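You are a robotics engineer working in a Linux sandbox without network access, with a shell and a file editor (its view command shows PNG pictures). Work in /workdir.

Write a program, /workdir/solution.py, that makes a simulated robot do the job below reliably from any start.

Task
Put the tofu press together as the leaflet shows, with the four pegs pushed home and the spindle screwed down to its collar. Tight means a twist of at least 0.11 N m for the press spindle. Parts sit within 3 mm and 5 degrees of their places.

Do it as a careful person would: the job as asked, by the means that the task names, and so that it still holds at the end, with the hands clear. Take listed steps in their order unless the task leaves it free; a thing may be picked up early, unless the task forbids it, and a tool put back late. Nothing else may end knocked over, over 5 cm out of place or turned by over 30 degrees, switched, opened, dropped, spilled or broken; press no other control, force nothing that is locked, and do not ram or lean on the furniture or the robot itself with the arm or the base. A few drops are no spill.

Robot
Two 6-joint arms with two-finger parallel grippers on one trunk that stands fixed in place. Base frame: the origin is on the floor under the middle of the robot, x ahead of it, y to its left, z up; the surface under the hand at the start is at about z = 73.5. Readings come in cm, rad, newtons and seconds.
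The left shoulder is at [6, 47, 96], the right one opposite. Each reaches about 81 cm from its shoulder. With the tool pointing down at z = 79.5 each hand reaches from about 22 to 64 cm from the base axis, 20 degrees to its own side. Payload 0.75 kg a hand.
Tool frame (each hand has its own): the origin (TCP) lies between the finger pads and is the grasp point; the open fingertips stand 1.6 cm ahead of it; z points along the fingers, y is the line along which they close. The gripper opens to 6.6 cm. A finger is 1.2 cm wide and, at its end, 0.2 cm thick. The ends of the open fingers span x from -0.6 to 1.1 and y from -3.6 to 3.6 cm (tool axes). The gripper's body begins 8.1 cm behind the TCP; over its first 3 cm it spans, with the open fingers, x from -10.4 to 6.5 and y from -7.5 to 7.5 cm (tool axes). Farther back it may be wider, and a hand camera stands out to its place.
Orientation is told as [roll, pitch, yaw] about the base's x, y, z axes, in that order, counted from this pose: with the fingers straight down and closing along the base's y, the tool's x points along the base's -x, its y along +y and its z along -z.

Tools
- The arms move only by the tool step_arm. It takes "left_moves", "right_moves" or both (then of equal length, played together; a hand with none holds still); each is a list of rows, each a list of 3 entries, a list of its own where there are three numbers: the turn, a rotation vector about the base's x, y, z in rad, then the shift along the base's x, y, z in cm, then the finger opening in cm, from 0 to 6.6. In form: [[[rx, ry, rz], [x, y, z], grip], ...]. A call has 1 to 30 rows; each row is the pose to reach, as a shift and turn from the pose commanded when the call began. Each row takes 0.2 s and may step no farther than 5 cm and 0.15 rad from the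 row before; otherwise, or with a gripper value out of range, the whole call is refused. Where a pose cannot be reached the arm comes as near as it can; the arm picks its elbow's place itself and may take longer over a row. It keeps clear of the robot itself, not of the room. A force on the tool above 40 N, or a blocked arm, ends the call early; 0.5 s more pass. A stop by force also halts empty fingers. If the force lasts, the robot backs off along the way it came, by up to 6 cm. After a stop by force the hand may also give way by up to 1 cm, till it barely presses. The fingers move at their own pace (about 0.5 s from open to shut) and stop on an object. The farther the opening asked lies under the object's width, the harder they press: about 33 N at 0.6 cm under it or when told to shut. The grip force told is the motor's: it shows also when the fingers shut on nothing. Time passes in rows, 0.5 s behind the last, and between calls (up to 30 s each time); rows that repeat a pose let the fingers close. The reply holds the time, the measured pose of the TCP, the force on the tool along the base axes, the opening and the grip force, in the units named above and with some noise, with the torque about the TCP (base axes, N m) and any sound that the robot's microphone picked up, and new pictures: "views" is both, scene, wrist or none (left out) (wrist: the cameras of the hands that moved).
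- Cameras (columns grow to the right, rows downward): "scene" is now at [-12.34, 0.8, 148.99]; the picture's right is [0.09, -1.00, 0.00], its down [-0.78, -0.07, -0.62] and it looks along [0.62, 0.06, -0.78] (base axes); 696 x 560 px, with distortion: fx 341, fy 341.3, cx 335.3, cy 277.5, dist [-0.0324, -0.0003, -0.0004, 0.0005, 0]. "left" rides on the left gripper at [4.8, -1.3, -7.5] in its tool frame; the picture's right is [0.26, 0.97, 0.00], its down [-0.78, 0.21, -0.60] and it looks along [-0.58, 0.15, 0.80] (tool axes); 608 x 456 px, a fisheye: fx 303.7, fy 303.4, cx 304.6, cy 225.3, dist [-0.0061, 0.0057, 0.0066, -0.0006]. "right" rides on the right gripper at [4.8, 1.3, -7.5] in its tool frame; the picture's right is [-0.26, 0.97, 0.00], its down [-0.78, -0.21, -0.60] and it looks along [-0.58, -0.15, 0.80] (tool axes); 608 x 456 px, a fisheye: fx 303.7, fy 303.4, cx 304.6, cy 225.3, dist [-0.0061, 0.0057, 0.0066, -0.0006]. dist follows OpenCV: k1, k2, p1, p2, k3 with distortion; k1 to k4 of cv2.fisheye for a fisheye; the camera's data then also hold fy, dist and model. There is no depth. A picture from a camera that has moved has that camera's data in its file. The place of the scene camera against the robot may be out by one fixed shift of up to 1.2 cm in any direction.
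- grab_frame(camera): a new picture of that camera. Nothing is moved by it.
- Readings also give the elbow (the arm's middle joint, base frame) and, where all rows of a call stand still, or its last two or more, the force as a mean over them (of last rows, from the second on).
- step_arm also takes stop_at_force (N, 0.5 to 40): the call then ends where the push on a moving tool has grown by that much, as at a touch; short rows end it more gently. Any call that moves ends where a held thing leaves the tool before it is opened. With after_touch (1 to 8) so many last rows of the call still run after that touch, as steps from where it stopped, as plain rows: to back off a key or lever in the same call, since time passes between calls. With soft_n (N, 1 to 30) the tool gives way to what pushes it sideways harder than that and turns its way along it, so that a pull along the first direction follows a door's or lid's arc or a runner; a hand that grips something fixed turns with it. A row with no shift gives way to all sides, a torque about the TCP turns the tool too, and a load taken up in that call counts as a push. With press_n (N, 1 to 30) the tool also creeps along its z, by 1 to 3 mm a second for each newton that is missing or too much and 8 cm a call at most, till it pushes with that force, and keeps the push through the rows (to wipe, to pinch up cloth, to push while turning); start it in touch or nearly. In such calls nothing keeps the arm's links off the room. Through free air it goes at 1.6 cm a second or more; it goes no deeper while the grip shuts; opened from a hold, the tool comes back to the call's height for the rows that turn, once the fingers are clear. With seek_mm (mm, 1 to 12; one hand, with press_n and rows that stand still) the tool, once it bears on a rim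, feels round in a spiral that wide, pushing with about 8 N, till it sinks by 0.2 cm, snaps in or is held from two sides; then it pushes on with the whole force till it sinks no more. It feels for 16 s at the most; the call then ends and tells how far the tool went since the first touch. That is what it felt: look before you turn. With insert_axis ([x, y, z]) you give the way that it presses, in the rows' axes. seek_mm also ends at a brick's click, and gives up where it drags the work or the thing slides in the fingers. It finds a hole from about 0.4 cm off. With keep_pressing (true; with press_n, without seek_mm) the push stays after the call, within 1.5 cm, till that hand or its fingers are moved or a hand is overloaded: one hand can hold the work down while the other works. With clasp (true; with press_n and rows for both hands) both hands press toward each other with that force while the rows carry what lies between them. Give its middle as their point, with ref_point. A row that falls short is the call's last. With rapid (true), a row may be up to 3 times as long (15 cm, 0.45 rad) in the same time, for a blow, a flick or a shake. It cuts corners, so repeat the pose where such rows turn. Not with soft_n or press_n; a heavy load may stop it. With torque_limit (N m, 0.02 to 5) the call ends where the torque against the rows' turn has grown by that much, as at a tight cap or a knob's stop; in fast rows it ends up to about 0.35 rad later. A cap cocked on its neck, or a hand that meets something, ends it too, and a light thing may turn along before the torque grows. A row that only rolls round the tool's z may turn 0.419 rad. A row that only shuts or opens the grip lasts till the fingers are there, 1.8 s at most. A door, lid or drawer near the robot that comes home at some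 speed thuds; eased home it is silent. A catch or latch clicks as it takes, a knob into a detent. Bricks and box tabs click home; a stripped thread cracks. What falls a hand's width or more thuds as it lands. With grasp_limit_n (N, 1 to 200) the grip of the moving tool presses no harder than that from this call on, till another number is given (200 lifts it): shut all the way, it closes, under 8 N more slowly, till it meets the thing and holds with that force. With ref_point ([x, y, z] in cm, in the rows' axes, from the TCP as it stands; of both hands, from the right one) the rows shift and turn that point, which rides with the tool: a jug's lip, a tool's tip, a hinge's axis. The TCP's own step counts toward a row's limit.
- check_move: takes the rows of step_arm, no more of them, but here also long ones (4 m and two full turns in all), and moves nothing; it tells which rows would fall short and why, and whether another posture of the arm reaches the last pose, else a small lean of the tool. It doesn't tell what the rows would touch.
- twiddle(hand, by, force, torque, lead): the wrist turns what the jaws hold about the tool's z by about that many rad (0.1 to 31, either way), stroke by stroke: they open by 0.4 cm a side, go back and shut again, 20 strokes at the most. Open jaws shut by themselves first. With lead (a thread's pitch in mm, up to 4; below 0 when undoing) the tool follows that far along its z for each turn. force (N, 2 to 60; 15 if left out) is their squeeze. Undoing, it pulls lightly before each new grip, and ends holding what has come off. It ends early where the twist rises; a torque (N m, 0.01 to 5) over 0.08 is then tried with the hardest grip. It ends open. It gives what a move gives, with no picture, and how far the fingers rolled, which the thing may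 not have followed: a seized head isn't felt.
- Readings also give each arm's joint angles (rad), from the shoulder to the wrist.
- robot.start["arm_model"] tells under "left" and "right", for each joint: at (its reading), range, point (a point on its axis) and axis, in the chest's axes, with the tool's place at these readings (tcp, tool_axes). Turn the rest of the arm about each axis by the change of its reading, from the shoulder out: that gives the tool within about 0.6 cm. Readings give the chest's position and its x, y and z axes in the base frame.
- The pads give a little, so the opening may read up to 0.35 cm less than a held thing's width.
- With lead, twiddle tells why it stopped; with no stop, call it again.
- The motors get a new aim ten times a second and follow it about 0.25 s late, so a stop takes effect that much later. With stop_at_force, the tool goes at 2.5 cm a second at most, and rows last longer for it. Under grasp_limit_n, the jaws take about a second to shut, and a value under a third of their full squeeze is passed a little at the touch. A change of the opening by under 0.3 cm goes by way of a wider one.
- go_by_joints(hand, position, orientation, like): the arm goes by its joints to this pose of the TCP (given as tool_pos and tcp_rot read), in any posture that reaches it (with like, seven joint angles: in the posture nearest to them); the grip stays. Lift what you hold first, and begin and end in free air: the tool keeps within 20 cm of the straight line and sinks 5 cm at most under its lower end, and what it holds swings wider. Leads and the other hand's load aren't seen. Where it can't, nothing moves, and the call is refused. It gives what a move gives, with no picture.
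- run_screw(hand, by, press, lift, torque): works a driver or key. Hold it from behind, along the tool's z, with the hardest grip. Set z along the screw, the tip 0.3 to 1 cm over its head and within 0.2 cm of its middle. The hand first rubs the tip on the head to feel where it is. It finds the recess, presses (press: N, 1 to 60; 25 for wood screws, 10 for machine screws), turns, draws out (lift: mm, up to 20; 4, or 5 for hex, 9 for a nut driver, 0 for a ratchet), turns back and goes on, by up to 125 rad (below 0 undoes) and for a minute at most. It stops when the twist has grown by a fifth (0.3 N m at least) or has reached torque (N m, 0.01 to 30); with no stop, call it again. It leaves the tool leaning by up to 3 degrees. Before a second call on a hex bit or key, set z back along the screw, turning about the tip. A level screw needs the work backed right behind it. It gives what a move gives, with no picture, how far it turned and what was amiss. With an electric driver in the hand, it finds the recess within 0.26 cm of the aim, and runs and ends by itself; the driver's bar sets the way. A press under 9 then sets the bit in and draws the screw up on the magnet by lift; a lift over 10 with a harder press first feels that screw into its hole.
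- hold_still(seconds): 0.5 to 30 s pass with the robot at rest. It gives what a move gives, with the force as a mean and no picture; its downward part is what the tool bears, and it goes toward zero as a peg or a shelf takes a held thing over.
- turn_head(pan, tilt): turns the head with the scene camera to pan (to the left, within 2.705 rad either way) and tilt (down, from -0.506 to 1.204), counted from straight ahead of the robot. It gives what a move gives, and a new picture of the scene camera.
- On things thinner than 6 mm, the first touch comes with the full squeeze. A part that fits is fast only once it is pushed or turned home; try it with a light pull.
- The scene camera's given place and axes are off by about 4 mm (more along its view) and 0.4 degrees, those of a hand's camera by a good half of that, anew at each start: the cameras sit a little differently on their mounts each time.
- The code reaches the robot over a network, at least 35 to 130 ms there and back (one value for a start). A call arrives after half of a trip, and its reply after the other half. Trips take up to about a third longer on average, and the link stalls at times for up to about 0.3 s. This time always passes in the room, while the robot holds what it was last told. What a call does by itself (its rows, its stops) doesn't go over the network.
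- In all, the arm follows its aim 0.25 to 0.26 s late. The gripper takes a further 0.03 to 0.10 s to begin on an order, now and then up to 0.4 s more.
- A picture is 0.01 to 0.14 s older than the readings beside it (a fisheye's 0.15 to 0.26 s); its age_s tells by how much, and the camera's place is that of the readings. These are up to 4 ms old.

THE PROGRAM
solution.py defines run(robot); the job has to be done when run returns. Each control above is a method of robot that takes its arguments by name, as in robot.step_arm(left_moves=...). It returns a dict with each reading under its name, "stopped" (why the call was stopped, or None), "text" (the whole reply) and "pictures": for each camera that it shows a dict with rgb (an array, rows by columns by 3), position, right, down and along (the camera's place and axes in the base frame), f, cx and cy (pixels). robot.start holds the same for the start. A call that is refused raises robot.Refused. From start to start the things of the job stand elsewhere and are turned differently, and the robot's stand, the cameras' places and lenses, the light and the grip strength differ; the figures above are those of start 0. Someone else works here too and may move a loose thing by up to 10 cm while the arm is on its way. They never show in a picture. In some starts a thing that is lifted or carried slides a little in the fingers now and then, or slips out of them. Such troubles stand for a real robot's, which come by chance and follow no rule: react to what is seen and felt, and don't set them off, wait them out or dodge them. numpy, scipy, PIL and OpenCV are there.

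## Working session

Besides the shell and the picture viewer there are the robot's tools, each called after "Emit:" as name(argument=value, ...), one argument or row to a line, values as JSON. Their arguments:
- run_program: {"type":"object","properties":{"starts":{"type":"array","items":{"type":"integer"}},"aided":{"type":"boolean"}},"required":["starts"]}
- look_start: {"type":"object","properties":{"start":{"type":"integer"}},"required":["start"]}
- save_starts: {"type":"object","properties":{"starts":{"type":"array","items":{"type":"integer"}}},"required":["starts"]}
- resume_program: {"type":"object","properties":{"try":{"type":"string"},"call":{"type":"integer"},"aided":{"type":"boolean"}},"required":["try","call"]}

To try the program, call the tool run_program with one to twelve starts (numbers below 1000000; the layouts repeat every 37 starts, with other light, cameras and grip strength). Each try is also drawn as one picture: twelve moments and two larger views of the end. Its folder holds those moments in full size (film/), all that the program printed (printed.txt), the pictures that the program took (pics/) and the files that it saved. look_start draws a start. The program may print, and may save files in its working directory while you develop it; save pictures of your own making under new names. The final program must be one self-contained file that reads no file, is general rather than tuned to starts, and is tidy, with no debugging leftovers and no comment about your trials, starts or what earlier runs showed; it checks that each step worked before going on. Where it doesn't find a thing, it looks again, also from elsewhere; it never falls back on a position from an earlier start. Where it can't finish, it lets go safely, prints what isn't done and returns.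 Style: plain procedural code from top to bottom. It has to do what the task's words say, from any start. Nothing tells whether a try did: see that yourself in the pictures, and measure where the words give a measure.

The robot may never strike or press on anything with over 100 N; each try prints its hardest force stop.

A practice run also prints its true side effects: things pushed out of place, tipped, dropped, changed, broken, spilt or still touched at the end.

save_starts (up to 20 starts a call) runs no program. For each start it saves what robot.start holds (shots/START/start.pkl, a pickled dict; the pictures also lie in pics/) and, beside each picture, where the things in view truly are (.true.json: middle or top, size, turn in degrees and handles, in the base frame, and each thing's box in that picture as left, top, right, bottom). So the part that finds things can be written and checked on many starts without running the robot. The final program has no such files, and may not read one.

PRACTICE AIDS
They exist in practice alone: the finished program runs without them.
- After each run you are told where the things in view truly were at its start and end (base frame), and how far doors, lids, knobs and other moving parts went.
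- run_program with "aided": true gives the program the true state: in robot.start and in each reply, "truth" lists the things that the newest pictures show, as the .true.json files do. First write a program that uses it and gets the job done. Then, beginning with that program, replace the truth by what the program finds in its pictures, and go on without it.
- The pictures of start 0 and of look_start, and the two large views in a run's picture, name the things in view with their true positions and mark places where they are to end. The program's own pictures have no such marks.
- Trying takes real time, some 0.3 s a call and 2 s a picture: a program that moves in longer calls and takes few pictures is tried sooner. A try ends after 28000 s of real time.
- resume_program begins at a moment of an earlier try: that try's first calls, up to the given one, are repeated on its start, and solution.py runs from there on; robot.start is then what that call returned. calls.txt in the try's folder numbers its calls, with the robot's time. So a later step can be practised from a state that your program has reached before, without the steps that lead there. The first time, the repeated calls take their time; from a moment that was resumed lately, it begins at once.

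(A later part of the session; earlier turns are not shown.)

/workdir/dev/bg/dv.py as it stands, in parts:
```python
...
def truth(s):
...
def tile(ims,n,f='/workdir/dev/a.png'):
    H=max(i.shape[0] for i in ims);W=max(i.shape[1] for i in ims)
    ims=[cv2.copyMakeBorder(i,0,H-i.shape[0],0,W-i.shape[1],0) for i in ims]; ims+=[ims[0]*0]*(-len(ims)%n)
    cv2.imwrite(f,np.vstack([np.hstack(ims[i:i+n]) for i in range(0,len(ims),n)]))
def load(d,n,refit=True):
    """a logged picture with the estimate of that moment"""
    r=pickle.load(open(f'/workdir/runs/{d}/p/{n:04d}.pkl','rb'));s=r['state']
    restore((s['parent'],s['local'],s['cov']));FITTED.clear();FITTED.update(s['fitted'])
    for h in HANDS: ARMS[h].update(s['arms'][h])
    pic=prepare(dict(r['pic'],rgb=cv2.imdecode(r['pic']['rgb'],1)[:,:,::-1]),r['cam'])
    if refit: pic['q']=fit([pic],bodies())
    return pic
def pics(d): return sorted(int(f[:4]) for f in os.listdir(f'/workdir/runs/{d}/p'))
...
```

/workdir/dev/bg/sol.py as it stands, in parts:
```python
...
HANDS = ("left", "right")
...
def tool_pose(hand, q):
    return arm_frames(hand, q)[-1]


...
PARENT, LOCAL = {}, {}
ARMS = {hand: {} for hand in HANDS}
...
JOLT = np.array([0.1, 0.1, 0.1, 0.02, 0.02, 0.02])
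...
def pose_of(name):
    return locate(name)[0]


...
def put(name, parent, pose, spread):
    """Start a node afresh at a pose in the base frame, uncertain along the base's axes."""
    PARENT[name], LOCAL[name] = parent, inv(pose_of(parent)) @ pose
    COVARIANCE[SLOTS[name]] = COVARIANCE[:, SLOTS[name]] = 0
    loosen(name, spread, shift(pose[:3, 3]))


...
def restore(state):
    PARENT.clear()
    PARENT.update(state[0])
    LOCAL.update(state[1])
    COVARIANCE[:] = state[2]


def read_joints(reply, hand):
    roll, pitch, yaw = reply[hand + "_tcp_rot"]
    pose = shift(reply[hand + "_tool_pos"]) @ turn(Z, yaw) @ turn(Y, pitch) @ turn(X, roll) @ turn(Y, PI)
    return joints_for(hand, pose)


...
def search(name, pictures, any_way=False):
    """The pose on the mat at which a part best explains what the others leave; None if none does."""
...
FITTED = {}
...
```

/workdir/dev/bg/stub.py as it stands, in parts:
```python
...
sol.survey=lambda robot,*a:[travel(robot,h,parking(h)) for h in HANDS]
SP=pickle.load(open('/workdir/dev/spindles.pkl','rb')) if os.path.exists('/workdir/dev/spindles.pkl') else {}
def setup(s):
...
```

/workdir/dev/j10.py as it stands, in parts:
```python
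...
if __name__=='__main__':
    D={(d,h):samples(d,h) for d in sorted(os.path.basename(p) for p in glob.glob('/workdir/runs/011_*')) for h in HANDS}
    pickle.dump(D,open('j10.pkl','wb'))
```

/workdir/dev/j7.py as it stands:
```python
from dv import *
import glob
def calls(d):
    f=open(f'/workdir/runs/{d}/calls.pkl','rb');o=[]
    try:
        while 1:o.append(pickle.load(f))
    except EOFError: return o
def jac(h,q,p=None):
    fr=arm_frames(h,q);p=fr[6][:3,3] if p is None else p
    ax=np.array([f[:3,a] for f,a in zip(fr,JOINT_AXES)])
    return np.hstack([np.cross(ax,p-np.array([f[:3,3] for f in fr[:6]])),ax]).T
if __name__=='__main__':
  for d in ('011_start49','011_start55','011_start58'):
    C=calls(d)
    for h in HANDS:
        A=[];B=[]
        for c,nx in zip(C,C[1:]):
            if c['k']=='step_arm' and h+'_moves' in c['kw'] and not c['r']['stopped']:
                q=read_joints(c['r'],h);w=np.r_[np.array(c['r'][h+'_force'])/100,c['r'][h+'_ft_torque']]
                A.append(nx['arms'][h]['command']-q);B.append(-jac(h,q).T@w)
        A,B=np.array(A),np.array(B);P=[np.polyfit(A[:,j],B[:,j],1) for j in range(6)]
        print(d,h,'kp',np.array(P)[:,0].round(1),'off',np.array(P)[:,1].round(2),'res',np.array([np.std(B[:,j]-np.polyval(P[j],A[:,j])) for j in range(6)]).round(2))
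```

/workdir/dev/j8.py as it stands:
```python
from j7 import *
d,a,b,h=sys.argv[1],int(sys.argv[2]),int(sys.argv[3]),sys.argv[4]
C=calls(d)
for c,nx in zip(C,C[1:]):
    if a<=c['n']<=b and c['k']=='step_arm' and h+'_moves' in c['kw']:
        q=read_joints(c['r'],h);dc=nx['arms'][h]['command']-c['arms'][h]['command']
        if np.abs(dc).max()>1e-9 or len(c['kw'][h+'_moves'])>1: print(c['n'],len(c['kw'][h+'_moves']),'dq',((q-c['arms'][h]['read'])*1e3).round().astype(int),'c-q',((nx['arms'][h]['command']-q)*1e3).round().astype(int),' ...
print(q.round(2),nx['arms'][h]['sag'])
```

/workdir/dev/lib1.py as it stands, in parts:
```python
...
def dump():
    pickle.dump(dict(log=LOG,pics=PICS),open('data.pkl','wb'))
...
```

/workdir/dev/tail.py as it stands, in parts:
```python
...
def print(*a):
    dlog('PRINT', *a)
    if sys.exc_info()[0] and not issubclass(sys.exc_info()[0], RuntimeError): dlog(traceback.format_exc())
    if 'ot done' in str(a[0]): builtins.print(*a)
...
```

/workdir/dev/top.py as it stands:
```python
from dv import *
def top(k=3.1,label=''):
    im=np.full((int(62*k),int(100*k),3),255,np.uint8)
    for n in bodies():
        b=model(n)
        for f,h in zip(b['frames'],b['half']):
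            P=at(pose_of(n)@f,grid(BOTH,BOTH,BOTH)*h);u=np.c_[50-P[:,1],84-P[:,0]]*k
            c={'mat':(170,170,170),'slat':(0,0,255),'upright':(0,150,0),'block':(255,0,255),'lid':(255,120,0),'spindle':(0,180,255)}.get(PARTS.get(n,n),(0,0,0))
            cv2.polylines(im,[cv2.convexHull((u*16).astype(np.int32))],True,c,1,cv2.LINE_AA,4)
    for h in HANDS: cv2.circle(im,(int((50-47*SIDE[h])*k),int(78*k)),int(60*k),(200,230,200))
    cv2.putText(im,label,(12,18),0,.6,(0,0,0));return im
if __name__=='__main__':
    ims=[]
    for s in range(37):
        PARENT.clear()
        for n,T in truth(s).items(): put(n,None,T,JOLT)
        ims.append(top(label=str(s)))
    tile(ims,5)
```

View /workdir/dev/a.png

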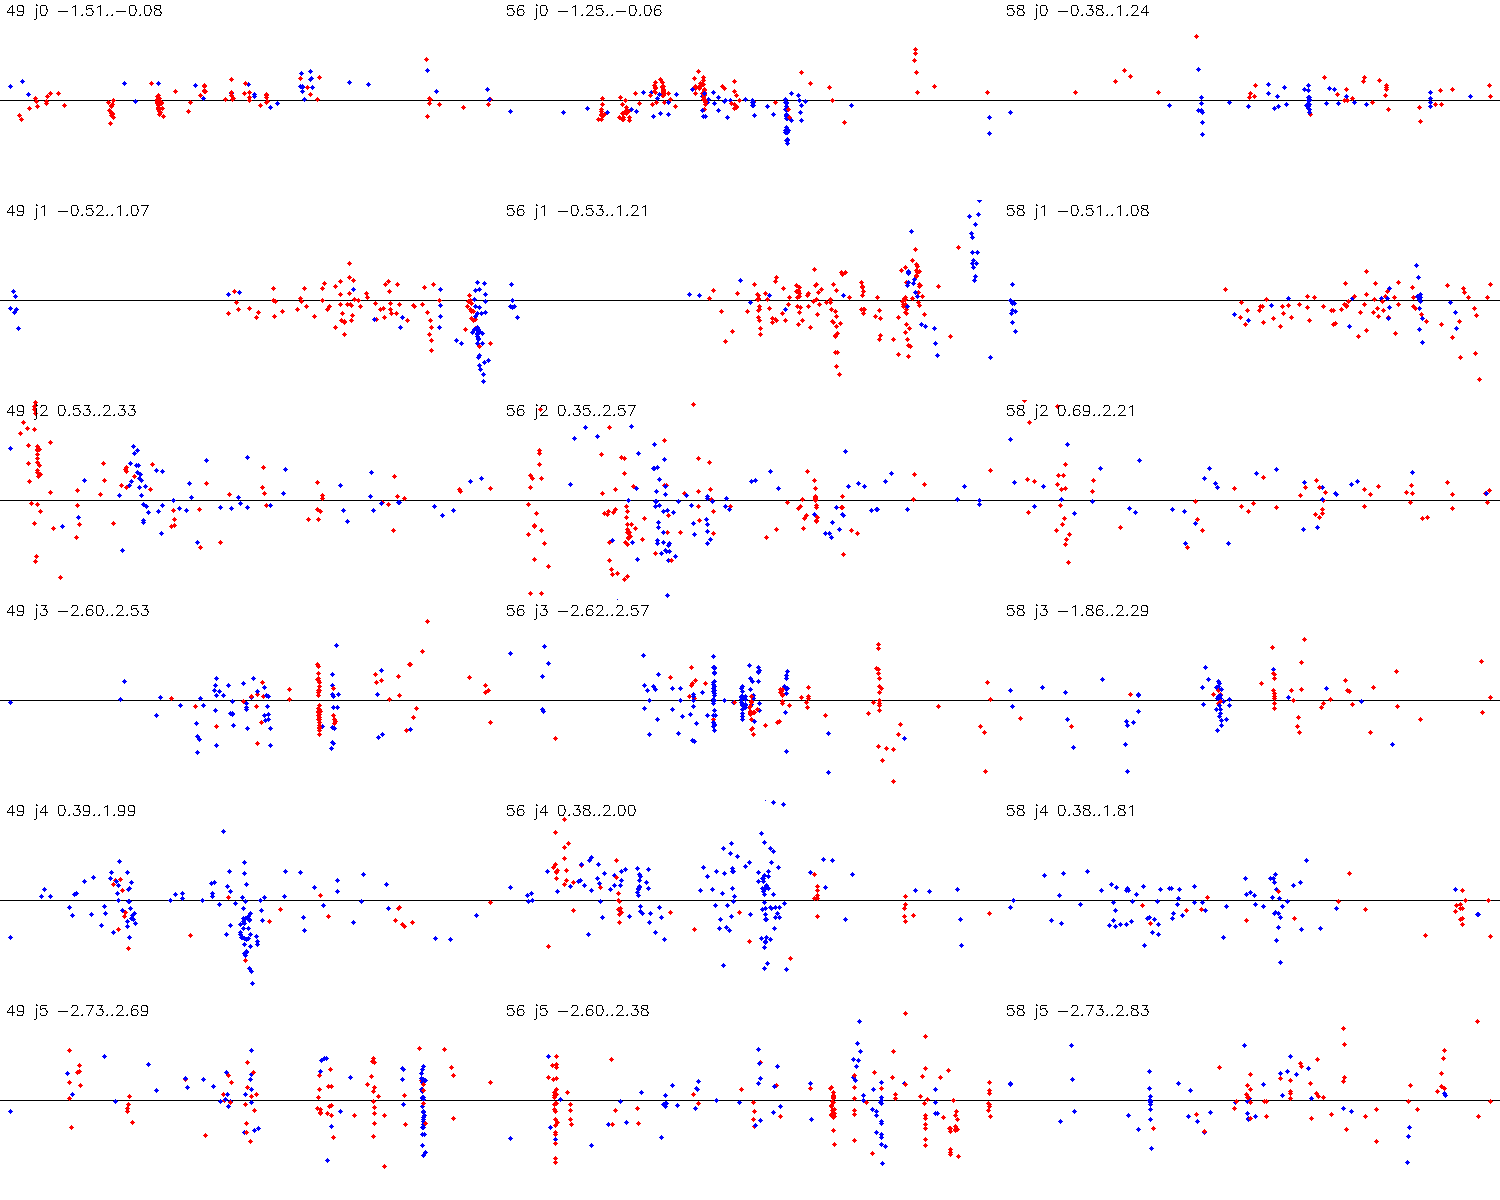

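```bash
cd /workdir/dev; python - <<'E'
from j7 import *
C=calls('011_start49')
for c in C[1330:1352]:
    r=c['r']
    if 't' in r: print(c['n'],r['right_tool_pos'],r['right_tcp_rot'],r['right_joint angles'],read_joints(r,'right').round(4))
print(C[1331]['r'].get('text'),C[1330]['r'].get('text'))
for n in pics('011_start49'):
    if 715<n<741:
        r=pickle.load(open(f'/workdir/runs/011_start49/p/{n:04d}.pkl','rb'))
        if r['cam']=='right': print(n,r['pic']['position'],r['pic']['along'],r['pic']['right'])
E
```

```text
1331 [28.96, -41.41, 117.13] [-0.033, -0.255, 0.286] [0.262, -0.503, 0.0, 1.688, -0.026, 1.702, -0.028] [ 0.262 -0.504  1.689 -0.027  1.7   -0.027]
1332 [28.96, -41.42, 117.12] [-0.033, -0.255, 0.286] [0.262, -0.503, 0.0, 1.688, -0.026, 1.702, -0.028] [ 0.261 -0.504  1.69  -0.027  1.7   -0.028]
1333 [28.95, -41.42, 117.12] [-0.033, -0.255, 0.286] [0.262, -0.503, 0.0, 1.688, -0.026, 1.702, -0.028] [ 0.261 -0.504  1.69  -0.027  1.7   -0.028]
1335 [28.94, -41.43, 117.11] [-0.033, -0.255, 0.286] [0.262, -0.503, 0.0, 1.688, -0.028, 1.702, -0.028] [ 0.261 -0.505  1.691 -0.027  1.7   -0.028]
1336 [28.94, -41.44, 117.11] [-0.033, -0.255, 0.286] [0.262, -0.503, 0.0, 1.688, -0.028, 1.702, -0.028] [ 0.26  -0.505  1.691 -0.027  1.7   -0.028]
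1337 [28.93, -41.45, 117.1] [-0.033, -0.253, 0.286] [0.26, -0.503, 0.0, 1.689, -0.028, 1.702, -0.028] [ 0.26  -0.504  1.69  -0.027  1.702 -0.029]
1338 [28.93, -41.45, 117.1] [-0.033, -0.253, 0.286] [0.26, -0.503, 0.0, 1.689, -0.028, 1.702, -0.028] [ 0.26  -0.504  1.69  -0.027  1.702 -0.029]
1339 [28.93, -41.45, 117.1] [-0.033, -0.253, 0.286] [0.26, -0.503, 0.0, 1.689, -0.028, 1.702, -0.028] [ 0.26  -0.504  1.69  -0.027  1.702 -0.029]
1341 [28.91, -41.46, 117.09] [-0.033, -0.253, 0.286] [0.26, -0.503, 0.0, 1.689, -0.028, 1.702, -0.028] [ 0.26  -0.505  1.691 -0.027  1.702 -0.029]
1342 [28.91, -41.46, 117.09] [-0.033, -0.253, 0.286] [0.26, -0.503, 0.0, 1.689, -0.028, 1.702, -0.028] [ 0.26  -0.505  1.691 -0.027  1.702 -0.029]
1343 [28.9, -41.47, 117.09] [-0.033, -0.253, 0.286] [0.26, -0.504, 0.0, 1.689, -0.028, 1.702, -0.03] [ 0.259 -0.505  1.691 -0.026  1.702 -0.029]
1344 [28.9, -41.48, 117.09] [-0.033, -0.253, 0.286] [0.26, -0.504, 0.0, 1.689, -0.028, 1.702, -0.03] [ 0.259 -0.505  1.691 -0.026  1.702 -0.03 ]
1345 [28.9, -41.48, 117.09] [-0.033, -0.253, 0.286] [0.26, -0.504, 0.0, 1.689, -0.028, 1.702, -0.03] [ 0.259 -0.505  1.691 -0.026  1.702 -0.03 ]
1347 [28.89, -41.48, 117.09] [-0.033, -0.253, 0.286] [0.26, -0.504, 0.0, 1.689, -0.028, 1.702, -0.03] [ 0.259 -0.505  1.692 -0.026  1.702 -0.03 ]
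1348 [28.89, -41.49, 117.09] [-0.033, -0.253, 0.286] [0.26, -0.504, 0.0, 1.689, -0.028, 1.702, -0.03] [ 0.258 -0.506  1.692 -0.026  1.702 -0.03 ]
1349 [28.89, -41.49, 117.09] [-0.033, -0.253, 0.286] [0.26, -0.504, 0.0, 1.689, -0.028, 1.702, -0.03] [ 0.258 -0.506  1.692 -0.026  1.702 -0.03 ]
1350 [28.88, -41.49, 117.09] [-0.033, -0.253, 0.286] [0.26, -0.504, 0.0, 1.689, -0.028, 1.702, -0.03] [ 0.259 -0.506  1.692 -0.026  1.702 -0.03 ]
1351 [28.88, -41.49, 117.09] [-0.033, -0.253, 0.286] [0.26, -0.504, 0.0, 1.689, -0.028, 1.702, -0.03] [ 0.259 -0.506  1.692 -0.026  1.702 -0.03 ]
t: 1599.0
left_tool_pos: [48.23, 2.33, 96.32]
left_tcp_rot: [0.026, -0.484, -1.368]
left_force: [-13.1, 10.2, -3.2]
left_mean force: [-13.16, 10.59, -2.76]
left_ft_torque: [-0.11, -0.06, 0.06]
left_grip_width: 6.59
left_gripper_force: 0.0
left_joint angles: [0.73, 0.682, 0.0, 0.937, 0.286, 1.124, -0.705]
left_elbow: [23.49, 31.3, 115.48]
right_tool_pos: [28.96, -41.42, 117.12]
right_tcp_rot: [-0.033, -0.255, 0.286]
right_force: [2.7, 1.1, 2.1]
right_mean force: [2.56, 1.87, 2.4]
right_ft_torque: [0.07, -0.08, -0.07]
right_grip_width: 6.56
right_gripper_force: 0.2
right_joint angles: [0.262, -0.503, 0.0, 1.688, -0.026, 1.702, -0.028]
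right_elbow: [-2.91, -49.4, 125.19]
left joints allow a turn about the tool's z of: [2.269, -3.665]
chest position: [0.0, -0.0, 95.99]
chest axes: [[1.0, 0.0, 0.0], [0.0, 1.0, 0.0], [0.0, 0.0, 1.0]]
head pan, tilt: [-0.002, 0.848] t: 1597.7
left_tool_pos: [48.28, 2.3, 96.49]
left_tcp_rot: [0.032, -0.487, -1.368]
left_force: [-12.3, 10.7, 0.4]
left_ft_torque: [0.15, -0.05, 0.16]
left_grip_width: 4.05
left_gripper_force: 24.6
left_joint angles: [0.731, 0.679, 0.0, 0.941, 0.284, 1.119, -0.703]
left_elbow: [23.49, 31.28, 115.6]
right_tool_pos: [28.96, -41.41, 117.13]
right_tcp_rot: [-0.033, -0.255, 0.286]
right_force: [3.0, 2.3, 2.7]
right_ft_torque: [0.06, -0.07, -0.07]
right_grip_width: 6.56
right_gripper_force: 0.1
right_joint angles: [0.262, -0.503, 0.0, 1.688, -0.026, 1.702, -0.028]
right_elbow: [-2.91, -49.4, 125.19]
left joints allow a turn about the tool's z of: [2.269, -3.665]
chest position: [0.0, -0.0, 95.99]
chest axes: [[1.0, 0.0, 0.0], [0.0, 1.0, 0.0], [0.0, 0.0, 1.0]]
head pan, tilt: [-0.002, 0.848]
716 [ 47.63 -19.43  95.51] [ 0.156  0.545 -0.824] [0.85  0.351 0.394]
720 [ 47.62 -19.43  95.53] [ 0.156  0.545 -0.824] [0.85  0.351 0.394]
725 [ 47.59 -19.4   95.57] [ 0.157  0.545 -0.824] [0.849 0.352 0.394]
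730 [ 47.6  -19.39  95.62] [ 0.158  0.545 -0.824] [0.849 0.352 0.395]
735 [ 47.58 -19.38  95.7 ] [ 0.158  0.545 -0.823] [0.848 0.352 0.396]
740 [ 47.57 -19.36  95.75] [ 0.159  0.545 -0.823] [0.848 0.352 0.397]
```

```bash
cd /workdir; cat dev/exp2.py | head -70
```

```text
def run(robot):
    import pickle,os
    S=int(os.getcwd().split('start')[-1])//37
    begin_estimate(robot.start); begin_arms()
    Q={'left':np.array([-0.25,0.6,0.8,0.3,1.4,0.3]),'right':np.array([0.35,0.85,0.69,1.46,0.78,1.53])}
    for h in HANDS: follow(robot,h,[posture(h)-[0,.2,0,0,0,0],parking(h),Q[h]])
    out=[]
    def go(tag,paths,**kw):
        C={}
        for h in HANDS:
            a=ARMS[h];last=a['read'];way=np.zeros(6);cs=[]
            for w in paths[h]:
                m=np.abs(w-last)>.0012;way=np.where(m,np.sign(w-last),way);last=np.where(m,w,last);cs.append(w+SAG+BAND*way)
            if row_count(h,a['command'],cs[0],4.9,.145)>1: cs[0]=(cs[0]+a['command'])/2
            C[h]=np.array(cs)
        try: r=send(robot,C,**kw)
        except robot.Refused as e: out.append(('refused',str(e)));return
        out.append((tag,{h:paths[h][-1] for h in HANDS},{k:v for k,v in r.items() if k!='pictures'})); pickle.dump(out,open('exp.pkl','wb'))
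    def stage(h,k,dz,rad,least=.005):
        T=tool_pose(h,Q[h]);tip=T[:3,3]-[0,0,6];w=T[:3,3]-20*T[:3,2];r=unit(w-shoulder(h));ax=np.cross(w-tip,r);om=ax*rad/(ax@ax+60)
        f=lambda k:joints_for(h,shift(tip+[0,0,dz*k])@from_step(np.r_[0,0,0,-k*om])@shift(-tip)@T)
        if k<=0: return f(k)
        d=f(0)-f(1);return f(0)-k*np.copysign(np.maximum(np.abs(d),least),d+1e-5)
    V={0:[('V0',[1,1,0],[-.33,-.66,-1],1,0,{}),('V1',[2,2,1,0],[-1],1,.3,{})],
       1:[('V2',[2,2,1,0],[-1],1,.55,{}),('V3',[2,2,1.9,1,0],[-.5,-1],1,.55,{})],
       2:[('V4',[2,2,1,0],[-1],1,-.3,{}),('V5',[2,2,1,0],[-1],.5,.55,{})],
       3:[('V6',[2,2,1,0],[-1],.7,.4,dict(stop_at_force=40))],
       4:[('V8',[2,2,1,0,0,0],[-1,-1,-1],.7,.55,{}),('V9',[1,1,0],[-1],.7,.55,{})]}[S]
    for tag,a,b,dz,rad,kw in V:
        for i in range(16):
            go(tag+'h',{h:[stage(h,k,dz,rad) for k in a] for h in HANDS},**kw)
            go(tag+'i',{h:[stage(h,k,dz,rad) for k in b] for h in HANDS},**kw)
    if S==3:
        for step in (.01,.03,.08,.2):
            go('pre',{h:[stage(h,k,.7,.4) for k in (2,2,1,0)] for h in HANDS})
            for i in range(12):
                C={h:(ARMS[h]['command']+step*(stage(h,0,.7,.4)-stage(h,1,.7,.4)))[None] for h in HANDS};r=send(robot,C)
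                out.append(('inch%g'%step,{h:C[h][0] for h in HANDS},{k:v for k,v in r.items() if k!='pictures'}))
    pickle.dump(out,open('exp.pkl','wb'))
```

```bash
cd /workdir/dev; ls -d ../runs/010*; python - <<'E'
from j7 import *
o=pickle.load(open('/workdir/runs/010_start117/exp.pkl','rb'))
for h in ('left',):
  p=None
  for e in o:
    if e[0].startswith(('inch','pre')):
        q=read_joints(e[2],h);T=tool_pose(h,q)
        if e[0]=='pre': p=T;q0=q;print()
        else: print(e[0],((T-p)[:3,3]*10).round(1),((q-q0)*1e3).round().astype(int),e[2][h+'_force'])
E
```

```text
../runs/010_start117
../runs/010_start154
../runs/010_start43
../runs/010_start6
../runs/010_start80

inch0.01 [0.1 0.  0. ] [ 0 -2  3 -1 -3 -1] [-16.0, 4.2, -5.8]
inch0.01 [0.1 0.1 0. ] [ 0 -1  2  0 -2 -3] [-7.7, 1.0, -1.8]
inch0.01 [0.1 0.1 0. ] [ 0 -1  2  0 -2 -3] [-8.4, 1.7, -1.7]
inch0.01 [0.2 0.2 0. ] [ 0 -1  1  0 -2 -2] [-7.5, 1.4, -2.4]
inch0.01 [0.2 0.2 0. ] [ 0 -1  1  0 -2 -2] [-7.1, 2.0, -1.9]
inch0.01 [ 0.3  0.2 -0.1] [ 1  0  1  0 -2 -2] [-7.3, 2.7, -2.0]
inch0.01 [ 0.4  0.3 -0.1] [ 1 -1  3  0 -5 -4] [0.7, -0.1, 2.2]
inch0.01 [ 0.4  0.3 -0.2] [ 1 -2  4  0 -5 -4] [1.1, 0.1, 2.2]
inch0.01 [ 0.4  0.3 -0.3] [ 1 -2  4  0 -6 -4] [0.8, 0.1, 2.4]
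inch0.01 [ 0.4  0.3 -0.3] [ 1 -2  4  0 -6 -4] [0.8, -0.9, 1.4]
inch0.01 [ 0.5  0.3 -0.4] [ 1 -1  4  0 -6 -4] [2.8, -0.4, 2.3]
inch0.01 [ 0.5  0.3 -0.5] [ 1 -1  4  0 -6 -4] [1.5, 0.2, 0.9]

inch0.03 [-0.1  0.  -3.6] [ 0 10 -9  0 11 -6] [-18.4, 4.8, -6.7]
inch0.03 [ 0.2 -0.1 -3.4] [ 0 10 -8  1  9 -7] [-3.1, 0.2, -0.1]
inch0.03 [ 0.3  0.  -3.4] [ 0 10 -9  1  9 -7] [-3.6, 1.2, 0.8]
inch0.03 [ 0.7 -0.1 -3.3] [  0  11 -10   0   8  -7] [-3.4, 0.7, 0.7]
inch0.03 [ 0.8 -0.  -3.4] [  0  11 -10   0   7  -7] [-2.4, 0.8, 0.8]
inch0.03 [ 0.8  0.  -3.5] [ 0 11 -9  0  7 -7] [-2.9, 0.5, 0.9]
inch0.03 [ 0.8  0.1 -3.6] [ 0 11 -9  0  7 -7] [-2.1, 0.4, 0.6]
inch0.03 [ 0.8  0.1 -3.6] [ 0 11 -9  0  7 -7] [-1.6, 0.1, 1.0]
inch0.03 [ 0.8  0.2 -3.7] [ 1 11 -8  0  6 -7] [-1.7, 0.4, 1.0]
inch0.03 [ 0.9  0.  -3.9] [  0  10  -6   0   3 -11] [-8.4, 2.2, -1.6]
inch0.03 [ 0.2  0.1 -5. ] [ 0 12 -8 -1  9 -9] [-14.0, 3.8, -5.3]
inch0.03 [ 0.3  0.1 -5.1] [ 1 13 -8 -3 10 -9] [-5.1, 1.2, 0.1]

inch0.08 [0.2 0.1 0.2] [ 1 -1  1 -1 -2  0] [-13.0, 2.7, -3.3]
inch0.08 [ 0.7 -0.1  0.3] [ 0 -1  3  1 -6 -2] [-3.9, 0.8, -0.3]
inch0.08 [0.8 0.  0.2] [ 0  0  1  1 -5 -2] [-9.7, 2.3, -2.9]
inch0.08 [0.8 0.1 0.1] [ 0  0  1  1 -5 -2] [-8.6, 3.1, -2.3]
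inch0.08 [1.2 0.  0.2] [ 0  0  1  2 -7 -1] [-1.5, 0.8, 2.1]
inch0.08 [ 1.6  0.2 -1.2] [  1  -1   8   2 -14  -4] [5.4, -0.8, 4.2]
inch0.08 [ 1.8  0.2 -1.5] [  1   0   7   2 -14  -4] [3.2, -1.8, 4.3]
inch0.08 [ 1.2  0.4 -3.1] [ 2  3  6 -1 -9 -7] [-13.1, 2.9, -3.5]
inch0.08 [ 1.   0.3 -4.8] [ 2  5  7 -2 -8 -8] [-15.4, 2.2, -5.6]
inch0.08 [ 1.3  0.4 -4.7] [ 2  5  5 -3 -8 -8] [-2.0, -0.7, 1.4]
inch0.08 [ 1.   1.5 -7. ] [ 5  9  4 -5 -3 -9] [-18.2, 3.3, -6.3]
inch0.08 [ 1.1  1.5 -7. ] [ 5 10  3 -5 -3 -9] [-16.0, 3.0, -5.6]

inch0.2 [ 0.1 -0.5 -1.4] [-1  3 -2  0  2 -2] [-4.1, 0.3, -0.8]
inch0.2 [-0.4  0.7 -3.6] [ 2  6 -2 -5  6 -3] [-18.4, 4.2, -6.2]
inch0.2 [-0.1  1.1 -4.5] [ 3  7 -1 -5  5 -2] [-15.9, 3.4, -4.4]
inch0.2 [ 0.4  1.2 -4.7] [ 4  9 -3 -5  4 -2] [-11.0, 1.5, -2.7]
inch0.2 [ 0.1  1.4 -7.4] [ 5 15 -7 -9 11 -1] [-18.0, 2.8, -6.5]
inch0.2 [-0.1  2.1 -7.9] [ 6 15 -5 -8 12 -2] [-15.3, 2.8, -5.0]
inch0.2 [-0.   2.2 -7.9] [ 6 13 -2 -9  8 -2] [-13.5, 2.8, -4.0]
inch0.2 [ 0.6  2.9 -9. ] [  8  16  -3 -10   7  -8] [-12.3, 4.0, -3.0]
inch0.2 [  1.2   3.5 -12.5] [  9  31 -20  -8  23  -8] [-14.6, 2.8, -4.7]
inch0.2 [  1.7   3.4 -12.4] [  8  29 -17  -7  17 -10] [-6.8, 1.0, -0.5]
inch0.2 [  1.4   3.6 -13.9] [ 10  31 -16 -12  18  -9] [-12.4, 2.5, -3.3]
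inch0.2 [  1.3   4.3 -16.2] [ 12  34 -15 -13  20  -9] [-13.7, 2.7, -2.5]
```

```bash
cd /workdir/dev; cat > q10.py <<'E'
import re,sys,glob
for f in sorted(glob.glob(f'/workdir/runs/{sys.argv[1]}/log.txt')):
    o='';job='';last='';pm=None
    for l in open(f):
        w=l.split()
        if len(w)<3 or not w[0].isdigit(): continue
        m=re.search(r'mis\[([^\]]*)\]',l);m=[float(x) for x in m[1].split()] if m else None
        if w[2]=='JOB': job=' '.join(w[4:])
        elif sys.argv[2] not in job or not m: continue
        elif w[2].endswith('start_in'): last='S';o+=' (%d,%d)'%(round(pm[0]*100),round(pm[1]*100))
        elif w[2].endswith('rub'): last='r'
        elif w[2].startswith('push_home'): last='P'
        elif w[2]=='LOOK':
            if last=='S' and m[2]>4.4: o+='x(%d,%d)'%(round(m[0]*100),round(m[1]*100))
            elif last and 1.2<m[2]<4.4: o+=f'{last}{m[2]:.1f}[{m[0]*100:.0f},{m[1]*100:.0f}]'
            last='';pm=m
    print(f.split('/')[-2][-2:],o[:420])
E
python q10.py '011*' 'lower right peg';python q10.py '011*' 'lower left peg'; python j8.py 011_start55 340 348 left;  python j8.py 011_start55 360 373 left
```

```text
41 
42  (-3,4)x(-29,16) (-11,2)x(-22,24)r4.2[6,2]P3.8[-5,-3]P3.0[-6,-1]P1.6[4,-1]P1.3[-2,7]
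49  (5,6)x(-25,11) (-3,4)x(-31,29) (-14,0)x(-30,21) (21,4)S4.3[8,6]P3.5[3,6]P1.9[-1,11]
53  (-3,-8)S4.2[2,-7]P3.5[5,5]P2.2[4,3]P1.5[41,10] (-22,6)x(-14,32) (-70,-49)x(-3,27)r4.3[-3,32]P4.0[8,49]P3.9[-3,59]P3.8[8,67]
55  (2,1)x(31,19) (4,3)x(33,15) (-2,-5)x(40,8) (7,-2)x(47,15) (-2,2)x(44,21) (1,3)x(37,17) (6,4)x(37,18) (1,-1)x(34,11) (3,0)x(41,8) (0,-16)S4.2[3,-5]P3.6[10,-2]P2.9[3,5]P1.4[10,-3]
56  (-2,4)x(-11,39) (-2,-1)x(-12,29) (-1,-8)S4.3[-1,5]P3.5[-5,3]P2.0[-9,1]
58  (4,4)x(-12,32) (1,-13)S4.2[-6,-6]P3.5[1,-0]P2.0[4,12]
60  (-3,-1)S4.2[3,-7]P3.5[3,6]P2.2[5,-3]P1.8[31,-17]P1.7[34,-18]P1.6[0,4]
63  (4,1)x(34,17) (-9,4)x(23,26) (-8,8)x(22,24) (10,-6)x(35,5) (5,4)x(36,20)r4.3[4,9]P3.7[-5,6]P2.6[-5,1]
66 
41 
42  (-2,7)S4.1[3,4]P3.3[3,5]P1.8[3,-7]
49  (-1,-2)S4.0[3,-1]P3.2[2,0]P1.6[5,-6]
53  (0,7)S3.9[-8,0]P3.0[-1,8]P1.5[-1,5]
55  (2,8)x(-20,38) (1,-5)x(-34,16)r4.3[-8,4] (13,2)S3.9[4,9]P3.0[-8,-4]P1.4[-7,-2]
56  (-4,7)x(12,41)r4.1[12,7]P3.1[11,8]P1.4[14,3]
58  (-4,7)S4.1[1,8]P3.2[-3,3]P1.5[-2,-0]
60  (-3,2)S4.1[1,-2]P3.2[7,5]P1.7[10,2]
63  (3,3)S4.1[4,5]P3.2[2,7]P1.6[4,3]
66  (1,9)S4.1[5,-7]P3.2[-2,1]P1.7[3,3]
340 4 dq [ -2  -2  -8  15   6 -16] c-q [  3  -6 -11  13 -16 -12] way [ 1  1 -1 -1  1  1] [-7.9, 14.7, 2.9] [-0.13, -0.03, 0.01]
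341 4 dq [ 11  19 -40 -27  18  32] c-q [  1 -13   8  26 -29 -24] way [ 1  1 -1 -1  1  1] [-7.6, 13.6, 3.4] [0.04, 0.06, 0.05]
342 4 dq [ -4 -11  28  25 -20 -29] c-q [  3  -7  -8   9 -17  -3] way [ 1  1 -1 -1  1  1] [-8.3, 13.5, 3.2] [-0.1, -0.04, 0.04]
343 4 dq [  2  -1   0 -11  -3  18] c-q [  2  -4 -14  12  -9 -10] way [ 1  1 -1 -1  1  1] [-8.9, 13.3, 2.2] [-0.06, -0.06, 0.06]
347 1 dq [  7  26 -53 -22  25  35] c-q [ 12  -7  -7  17 -20 -10] way [ 1  1 -1 -1  1  1] [-11.9, 14.6, 3.0] [-0.07, -0.09, 0.12]
[-1.03  0.98  1.    0.52  0.71  1.66] [ 0.003 -0.044  0.025  0.016 -0.029 -0.019]
360 4 dq [  3  -2 -15  -7  12   3] c-q [  2 -14   6  20 -25 -19] way [ 1  1 -1 -1  1  1] [-7.8, 14.4, 2.8] [-0.08, -0.01, 0.03]
361 4 dq [  7  -6  11   2 -15  -1] c-q [  3  -3 -15  13 -12  -7] way [ 1  1 -1 -1  1  1] [-8.7, 12.9, 3.0] [-0.11, -0.02, 0.07]
362 4 dq [  1  12 -21  -7  16  11] c-q [  3  -9  -6  16 -20 -12] way [ 1  1 -1 -1  1  1] [-9.1, 13.6, 2.8] [-0.12, -0.02, 0.04]
363 4 dq [ 1 -3  5  4 -8 -7] c-q [  2  -8  -8  13 -15  -6] way [ 1  1 -1 -1  1  1] [-7.7, 13.1, 2.9] [-0.13, -0.04, 0.03]
367 4 dq [  4  -4   1 -10   4  17] c-q [ -1  -7  -5  23 -19 -21] way [ 1  1 -1 -1  1  1] [-8.4, 14.0, 3.2] [-0.11, -0.05, 0.0]
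368 4 dq [ -5   2  -2   8   3 -11] c-q [  1  -8  -2  21 -22 -18] way [ 1  1 -1 -1  1  1] [-8.6, 13.9, 3.5] [-0.12, -0.03, 0.03]
369 4 dq [ 2 -2  6 -4 -4  4] c-q [  0  -6  -6  25 -21 -22] way [ 1  1 -1 -1  1  1] [-8.7, 13.6, 3.4] [-0.12, -0.03, 0.01]
373 1 dq [  6  22 -39 -12   6  24] c-q [ 10  -6 -11  18 -14 -10] way [ 1  1 -1 -1  1  1] [-11.1, 15.2, 3.4] [-0.04, -0.07, 0.14]
[-1.03  0.99  1.    0.5   0.71  1.68] [ 0.003 -0.044  0.025  0.016 -0.029 -0.019]
```

```bash
cd /workdir/dev; W=260 ./lg 011_start63 437 500 'TEXT|PRINT|GRIP|SLID|slide|get_clear' | head -24; W=230 ./lg 011_start58 1505 1521 'TEXT|PRINT|GRIP|glide|rub|travel'; python j8.py 011_start63 468 474 right
```

```text
 448 573.5 g.slide r n17 e[-0.01 -0.17 0.58] F[13.5,1.8,-1.1] w3.0
 450 575.5 get_clear.glide r n2 e[-0.37 0.07 -0.32] F[3.3,0.3,-5.1] w3.0
 466 604.7 SLID slat 2 right [3.49 0.37 0.01 0. -0. -0.1] [67.07 -35.41 74.72] 169.0
 477 618.4 GRIP right slat 2 w 4.49 4.6 at [-0. 3.19 1.96] z [0. -0.34 -0.94] tilt 19 off [0.01 -0. -0.01 0. 0. -0.]
 478 619.5 get_clear.glide r n3 e[-0.1 -0.03 -0.67] F[2.8,0.8,-6.6] w4.49
 479 624.1 TEXT right hand out of reach,approached as far as the arm can: row 10 (row 10: the arm is stretched; short by 2.3 cm and 0.122 rad)
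 479 624.1 PRINT right slat: row 1 steps farther than a row can; nothing moved
 480 626.9 TEXT right hand out of reach,approached as far as the arm can: row 5 (row 5: the arm is stretched; short by 2.4 cm and 0.122 rad)
 480 626.9 PRINT right slat: row 1 steps farther than a row can; nothing moved
 481 629.2 TEXT right hand out of reach,approached as far as the arm can: row 6 (row 6: the arm is stretched; short by 0.9 cm and 0.07 rad)
 481 629.2 PRINT right slat: row 1 steps farther than a row can; nothing moved
 487 644.4 TEXT stopped in row 5 (right hand): the arm was blocked; the commanded pose is now the measured one
 487 644.4 PRINT right slat: the right arm was stopped: stopped in row 5 (right hand): the arm was blocked; the commanded pose is now the measured one
 488 645.3 TEXT right hand out of reach,approached as far as the arm can: row 1 (row 1: joint 2,3 at its end (1 is at the shoulder); short by 2.7 cm and 0.087 rad)
 492 648.0 TEXT right hand out of reach,approached as far as the arm can: row 1 (row 1: joint 2,3 at its end (1 is at the shoulder); short by 3.9 cm and 0.07 rad)
 493 648.8 TEXT right hand out of reach,approached as far as the arm can: row 1 (row 1: joint 2,3 at its end (1 is at the shoulder); short by 4.2 cm and 0.07 rad)
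 494 649.6 TEXT right hand out of reach,approached as far as the arm can: row 1 (row 1: joint 2,3 at its end (1 is at the shoulder); short by 4.4 cm and 0.07 rad)
 495 650.4 TEXT right hand out of reach,approached as far as the arm can: row 1 (row 1: joint 2,3 at its end (1 is at the shoulder); short by 4.1 cm and 0.07 rad)
 496 651.2 TEXT right hand out of reach,approached as far as the arm can: row 1 (row 1: joint 2,3 at its end (1 is at the shoulder); short by 4.3 cm and 0.07 rad)
 500 653.0 TEXT right hand out of reach,approached as far as the arm can: row 1 (row 1: joint 2,3 at its end (1 is at the shoulder); short by 4.1 cm and 0.07 rad)
1506 1977.9 PRINT upper right peg: it is not home yet
1507 1979.8 get_clear.glide r n1 e[0.28 -0.1 -0.29] F[6.4,10.4,-4.4] mis[-0.06 0.41 0.33][4.9 0.9 0.2]
1509 1989.9 reach_for.travel r n32 e[-0.22 -0.2 -0.8] F[-4.9,-2.5,1.2] mis[-0.06 0.41 0.33][4.9 0.9 0.2]
1514 1995.0 reach_for.glide r n2 e[0.05 -0.1 -0.1] F[-8.7,-7.8,0.6] mis[0. 0.39 0.29][4.7 0.6 0.2]
1517 1997.4 reach_for.glide r n2 e[-0. -0.02 -0.] F[-9.4,-7.5,0.6] mis[0.01 0.38 0.29][4.8 0.6 0.2]
1518 1998.6 GRIP right peg 2 w 1.44 1.6 at [0.32 0.56 5.96] z [-0.49 -0.85 -0.17] tilt 47 off [0.07 -0. -0.08 0. 0. -0.]
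1519 1999.7 TEXT left hand out of reach,approached as far as the arm can: row 1 (row 1: the arm is stretched; short by 0.6 cm and 0.035 rad)
1519 1999.7 PRINT upper right peg: row 1 steps farther than a row can; nothing moved
1520 2000.8 get_clear.glide r n1 e[-0.13 -0.09 -0.89] F[-0.2,0.5,-8.6] mis[0.03 0.43 0.43][3.8 0.4 0.5]
470 4 dq [ 15   2  52 -38 -44  24] c-q [  9 -68  76 -19 -57  -1] way [ 1 -1  1  1 -1 -1] [23.8, 0.2, -5.2] [-0.07, 0.08, -0.04]
471 4 dq [  1 -10   3 -15 -11  10] c-q [  9 -62  66 -17 -47  -1] way [ 1  1 -1  0 -1  1] [23.7, -0.6, -4.2] [-0.11, 0.06, -0.05]
472 2 dq [ 14  17   9   1 -45  -1] c-q [  8 -11  16 -21 -26  14] way [ 1  1 -1  0 -1  1] [-18.0, -0.7, 2.8] [0.06, 0.09, 0.09]
[0.02 1.12 0.67 0.38 1.24 1.74] [ 0.017 -0.078  0.322 -0.1   -0.335  0.085]
```

```bash
cd /workdir/dev; W=175 ./lg 011_start53 246 292 | sed 's/[a-z]*peg [0-9]:[0-9/.]* //g' | head -32; cat > q11.py <<'E'
from dv import *
d,a,b=sys.argv[1],int(sys.argv[2]),int(sys.argv[3]);last=None
for n in pics(d):
    if a<=n<=b:
        r=pickle.load(open(f'/workdir/runs/{d}/p/{n:04d}.pkl','rb'))
        o=[(t['name'][-4:],*t['centre'],t['yaw']) for t in (r['truth'] or []) if any(k in t['name'] for k in sys.argv[4:]) and not('peg' in t['name'] and t['centre'][2]==76.4)]
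        if o and o!=last: print(n,o);last=o
E
python q11.py 011_start53 246 300 bed peg
```

```text
 247 313.1 LOOK lr 0.2s bed:202/0.78 bed [-8.42 -0.04 89.59] mis[0.02 -0.07 4.18][0.2 0.2 -0.]
 248 314.4 push_home.glide l n2 e[-0.23 -0.07 -0.03] F[-10.5,13.7,2.8] mis[0.06 0.07 3.51][0.2 0. -0.1]
 251 315.3 LOOK lr 0.2s bed:203/0.76 bed [-8.42 -0.05 89.57] mis[0.05 0.05 3.49][0.2 0.3 0.]
 252 316.8 push_home.glide l n3 e[-0.25 -0.13 -0.1] F[-11.7,15.5,4.0] mis[0.19 0.09 2.14][0.2 -0.4 -0.4]
 255 317.7 LOOK lr 0.2s bed:197/0.73 bed [-8.44 -0.07 89.62] mis[0.04 0.03 2.16][0.2 1.1 -0.4]
 256 319.2 push_home.glide l n3 e[-0.79 -0.41 -0.33] F[-15.7,19.9,3.7] mis[0.56 0.24 1.35][0.4 -0.6 -0.4]
 259 320.1 LOOK lr 0.2s bed:188/0.61 bed [-8.37 -0.22 90.37] mis[0.41 0.1 1.52][1.1 -0.5 -0.4]
 260 321.8 push_home.glide l n3 e[-0.96 -0.6 -0.39] F[-16.5,19.2,4.5] mis[0.73 0.38 0.89][0.6 -0.9 -0.5]
 263 322.6 REGAIN bed False
 263 322.6 REGAIN upright 1 True
 263 322.6 LOOK lr 0.9s bed:207/0.42 bed [-8.4 -0.46 90.22] mis[0.47 0.09 0.85][0.4 0.1 -0.6]
 264 325.1 push_home.glide l n3 e[-0.91 -0.53 -0.38] F[-12.0,13.7,3.1] mis[0.66 0.3 0.51][0.3 -0.6 -0.4]
 267 325.9 REGAIN bed False
 267 325.9 LOOK lr 0.6s bed:203/0.31 bed [-8.33 -0.66 90.95] mis[0.52 0.16 0.6][1. -0.4 -0.5]
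 268 331.1 push_home.rub l n19 e[-0.39 -0.31 -0.36] F[-9.0,11.0,3.3] mis[0.52 0.1 0.55][0.1 -0.5 -0.3]
 269 332.1 push_home.glide l n2 e[-0.77 -0.33 -0.33] F[-1.1,0.8,-0.5] mis[0.48 0.15 0.48][0.3 -0.3 -0.3]
 272 333.0 REGAIN bed False
 272 333.0 REGAIN peg 3 True
 272 333.0 LOOK lr 3.4s bed:215/0.34 bed [-8.25 -0.74 91.4] mis[-0.33 0.1 0.68][0.8 7.6 -0.2]
 273 341.2 push_home.rub l n19 e[-0.05 -0.29 3.48] F[-0.5,-0.2,-0.8] mis[-3.4 1.26 0.94][0. 1. 0.7]
 273 341.2 PRINT lower right peg: the left arm cannot reach
 274 343.0 get_clear.glide l n5 e[0.2 1.54 -2.37] F[5.3,-2.2,-4.3] mis[-2.01 -1.31 5.72][-0.3 0.9 -2.]
 275 344.2 get_clear.glide l n3 e[-0.21 0.31 -1.82] F[1.2,0.9,-4.0] mis[-2.71 -1.19 5.92][0.2 0.5 -3.7]
 276 348.1 TEXT stopped in row 8 (left hand): the held thing left the tool; the commanded pose is now the measured one
 276 348.1 PRINT lower right peg: the peg has slipped out of the left hand
 277 354.6 reach_for.travel r n16 e[0.39 0.35 0.74] F[5.4,3.3,-4.5] w3.77
 279 355.4 LOOK r 0.1s bed [-8.25 -0.74 91.4] 
 280 357.0 reach_for.settle r n4 e[-0.05 0.09 0.21] F[1.4,-0.3,4.0] w3.77
 281 358.3 reach_for.glide r n3 e[-0.05 0.05 0.07] F[0.5,0.8,3.6] w3.77
 283 359.1 LOOK r 0.1s bed [-8.26 -0.75 91.39] 
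 284 360.3 reach_for.glide r n2 e[0.15 0.04 0.09] F[-2.2,-1.2,3.1] w3.77
 285 361.1 reach_for.glide r n1 e[-0.09 -0.06 0.01] F[0.7,1.3,3.2] w3.77
246 [(' bed', 48.1, 2.4, 77.5, -90.0), (' peg', 47.5, 13.9, 78.6, 90.0), (' peg', 43.2, -8.9, 78.6, 89.0)]
250 [(' bed', 48.1, 2.4, 77.5, -90.0), (' peg', 47.5, 13.9, 78.6, 90.0), (' peg', 43.9, -9.1, 78.7, 89.0)]
254 [(' bed', 48.1, 2.4, 77.5, -90.0), (' peg', 47.5, 13.9, 78.6, 90.0), (' peg', 45.2, -9.1, 78.6, 89.0)]
258 [(' bed', 48.2, 2.3, 77.5, -90.0), (' peg', 47.6, 13.8, 78.6, 91.0), (' peg', 45.9, -9.3, 78.6, 87.0)]
262 [(' bed', 48.5, 2.1, 77.5, -88.0), (' peg', 47.6, 13.5, 78.6, 92.0), (' peg', 46.5, -9.6, 78.6, 87.0)]
266 [(' bed', 48.7, 1.9, 77.5, -88.0), (' peg', 47.6, 13.3, 78.6, 92.0), (' peg', 46.9, -9.8, 78.6, 87.0)]
271 [(' bed', 48.8, 1.9, 77.5, -87.0), (' peg', 47.6, 13.3, 78.6, 93.0), (' peg', 47.0, -9.8, 78.6, 88.0)]
279 [(' bed', 45.5, 3.1, 78.0, -100.0), (' peg', 47.1, 14.5, 79.1, 76.0), (' peg', 41.3, -7.7, 79.2, 78.0)]
292 [(' bed', 45.6, 3.0, 78.0, -100.0), (' peg', 47.1, 14.5, 79.1, 76.0), (' peg', 41.5, -7.8, 79.2, 78.0), (' peg', 39.1, -10.2, 93.2, 164.0)]
298 [(' bed', 44.6, 2.1, 78.0, -95.0), (' peg', 45.0, 13.6, 79.2, 81.0), (' peg', 41.6, -9.1, 79.3, 84.0), (' peg', 39.0, -10.2, 93.3, 164.0)]
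```

```bash
cd /workdir/dev; cat >> dv.py <<'E'
def state(d,n=None):
    import glob
    f=f'/workdir/runs/{d}/end.pkl' if n is None else max((f for f in glob.glob(f'/workdir/runs/{d}/ck_*.pkl') if int(f.split('_')[-1][:-4])<=n),key=lambda f:int(f.split('_')[-1][:-4]))
    s=pickle.load(open(f,'rb'));restore((s['parent'],s['local'],s['cov']));FITTED.clear();FITTED.update(s['fitted'])
    for h in HANDS: ARMS[h].update(s['arms'][h])
E
python - <<'E'
from top import *
import glob
ims=[];SP={}
for d,n in (('011_start41',133),('011_start41',None),('011_start60',359),('011_start66',272),('011_start63',437)):
    state(d,n);ims.append(top(5,d[-2:]+f' {n}'))
PARENT.clear()
for n,T in truth(30).items(): put(n,None,T,JOLT)
ims.append(top(5,'30'));tile(ims,3)
for p in sorted(glob.glob('/workdir/runs/011_*')+glob.glob('/workdir/runs/009_*')):
    d=os.path.basename(p);state(d,30);s=int(d.split('start')[1])
    if 'spindle' in PARENT: print(s,s%37,pose_of('spindle')[:3,3].round(1),end=' | ');SP[s%37]=pose_of('spindle')
pickle.dump(SP,open('spindles.pkl','wb'))
E
W=250 ./lg 011_start60 359 362 | head -8
```

```text
40 3 [65.7 -2.4 75. ] | 43 6 [ 66.7 -22.3  74.8] | 44 7 [ 65.3 -36.3  74.9] | 47 10 [ 65.7 -23.1  74.6] | 77 3 [68.3 -5.6 76.3] | 81 7 [ 65.3 -36.4  74.9] | 82 8 [ 63.5 -29.   74.9] | 84 10 [ 65.7 -23.2  74.7] | 41 4 [ 72.4 -11.3  74.8] | 42 5 [ 64.5 -26.1  74.8] | 49 12 [ 45.7 -18.   74.9] | 53 16 [ 38.4 -37.5  74.9] | 55 18 [66.3 -4.5 74.8] | 56 19 [ 70.  -27.8  74.7] | 58 21 [ 53.2 -36.7  74.7] | 60 23 [ 61.9 -32.8  83.2] | 63 26 [ 70.3 -12.2  74.7] | 66 29 [ 65.  -37.4  74.7] |  359 422.3 REGAIN slat 1 True
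 359 422.3 LOOK lr 0.7s bed:557/0.75 slat 1:254/0.79 bed [-6.65 -0.61 97.77] mis[-0.04 0.02 0.04][0.1 -0. 0.2]
 359 422.3 JOB fit_part right slat
 360 437.0 reach_for.travel r n29 e[-0.16 0.47 -0.69] F[-13.6,-8.4,2.2] w4.97
 362 437.9 REGAIN spindle False
 362 437.9 LOOK r 0.4s spindle:66/0.06 bed [-6.65 -0.61 97.77] 
 362 437.9 PRINT right slat: the spindle is no longer where it was
 362 437.9 PRINT right slat: the slat is out of reach
```

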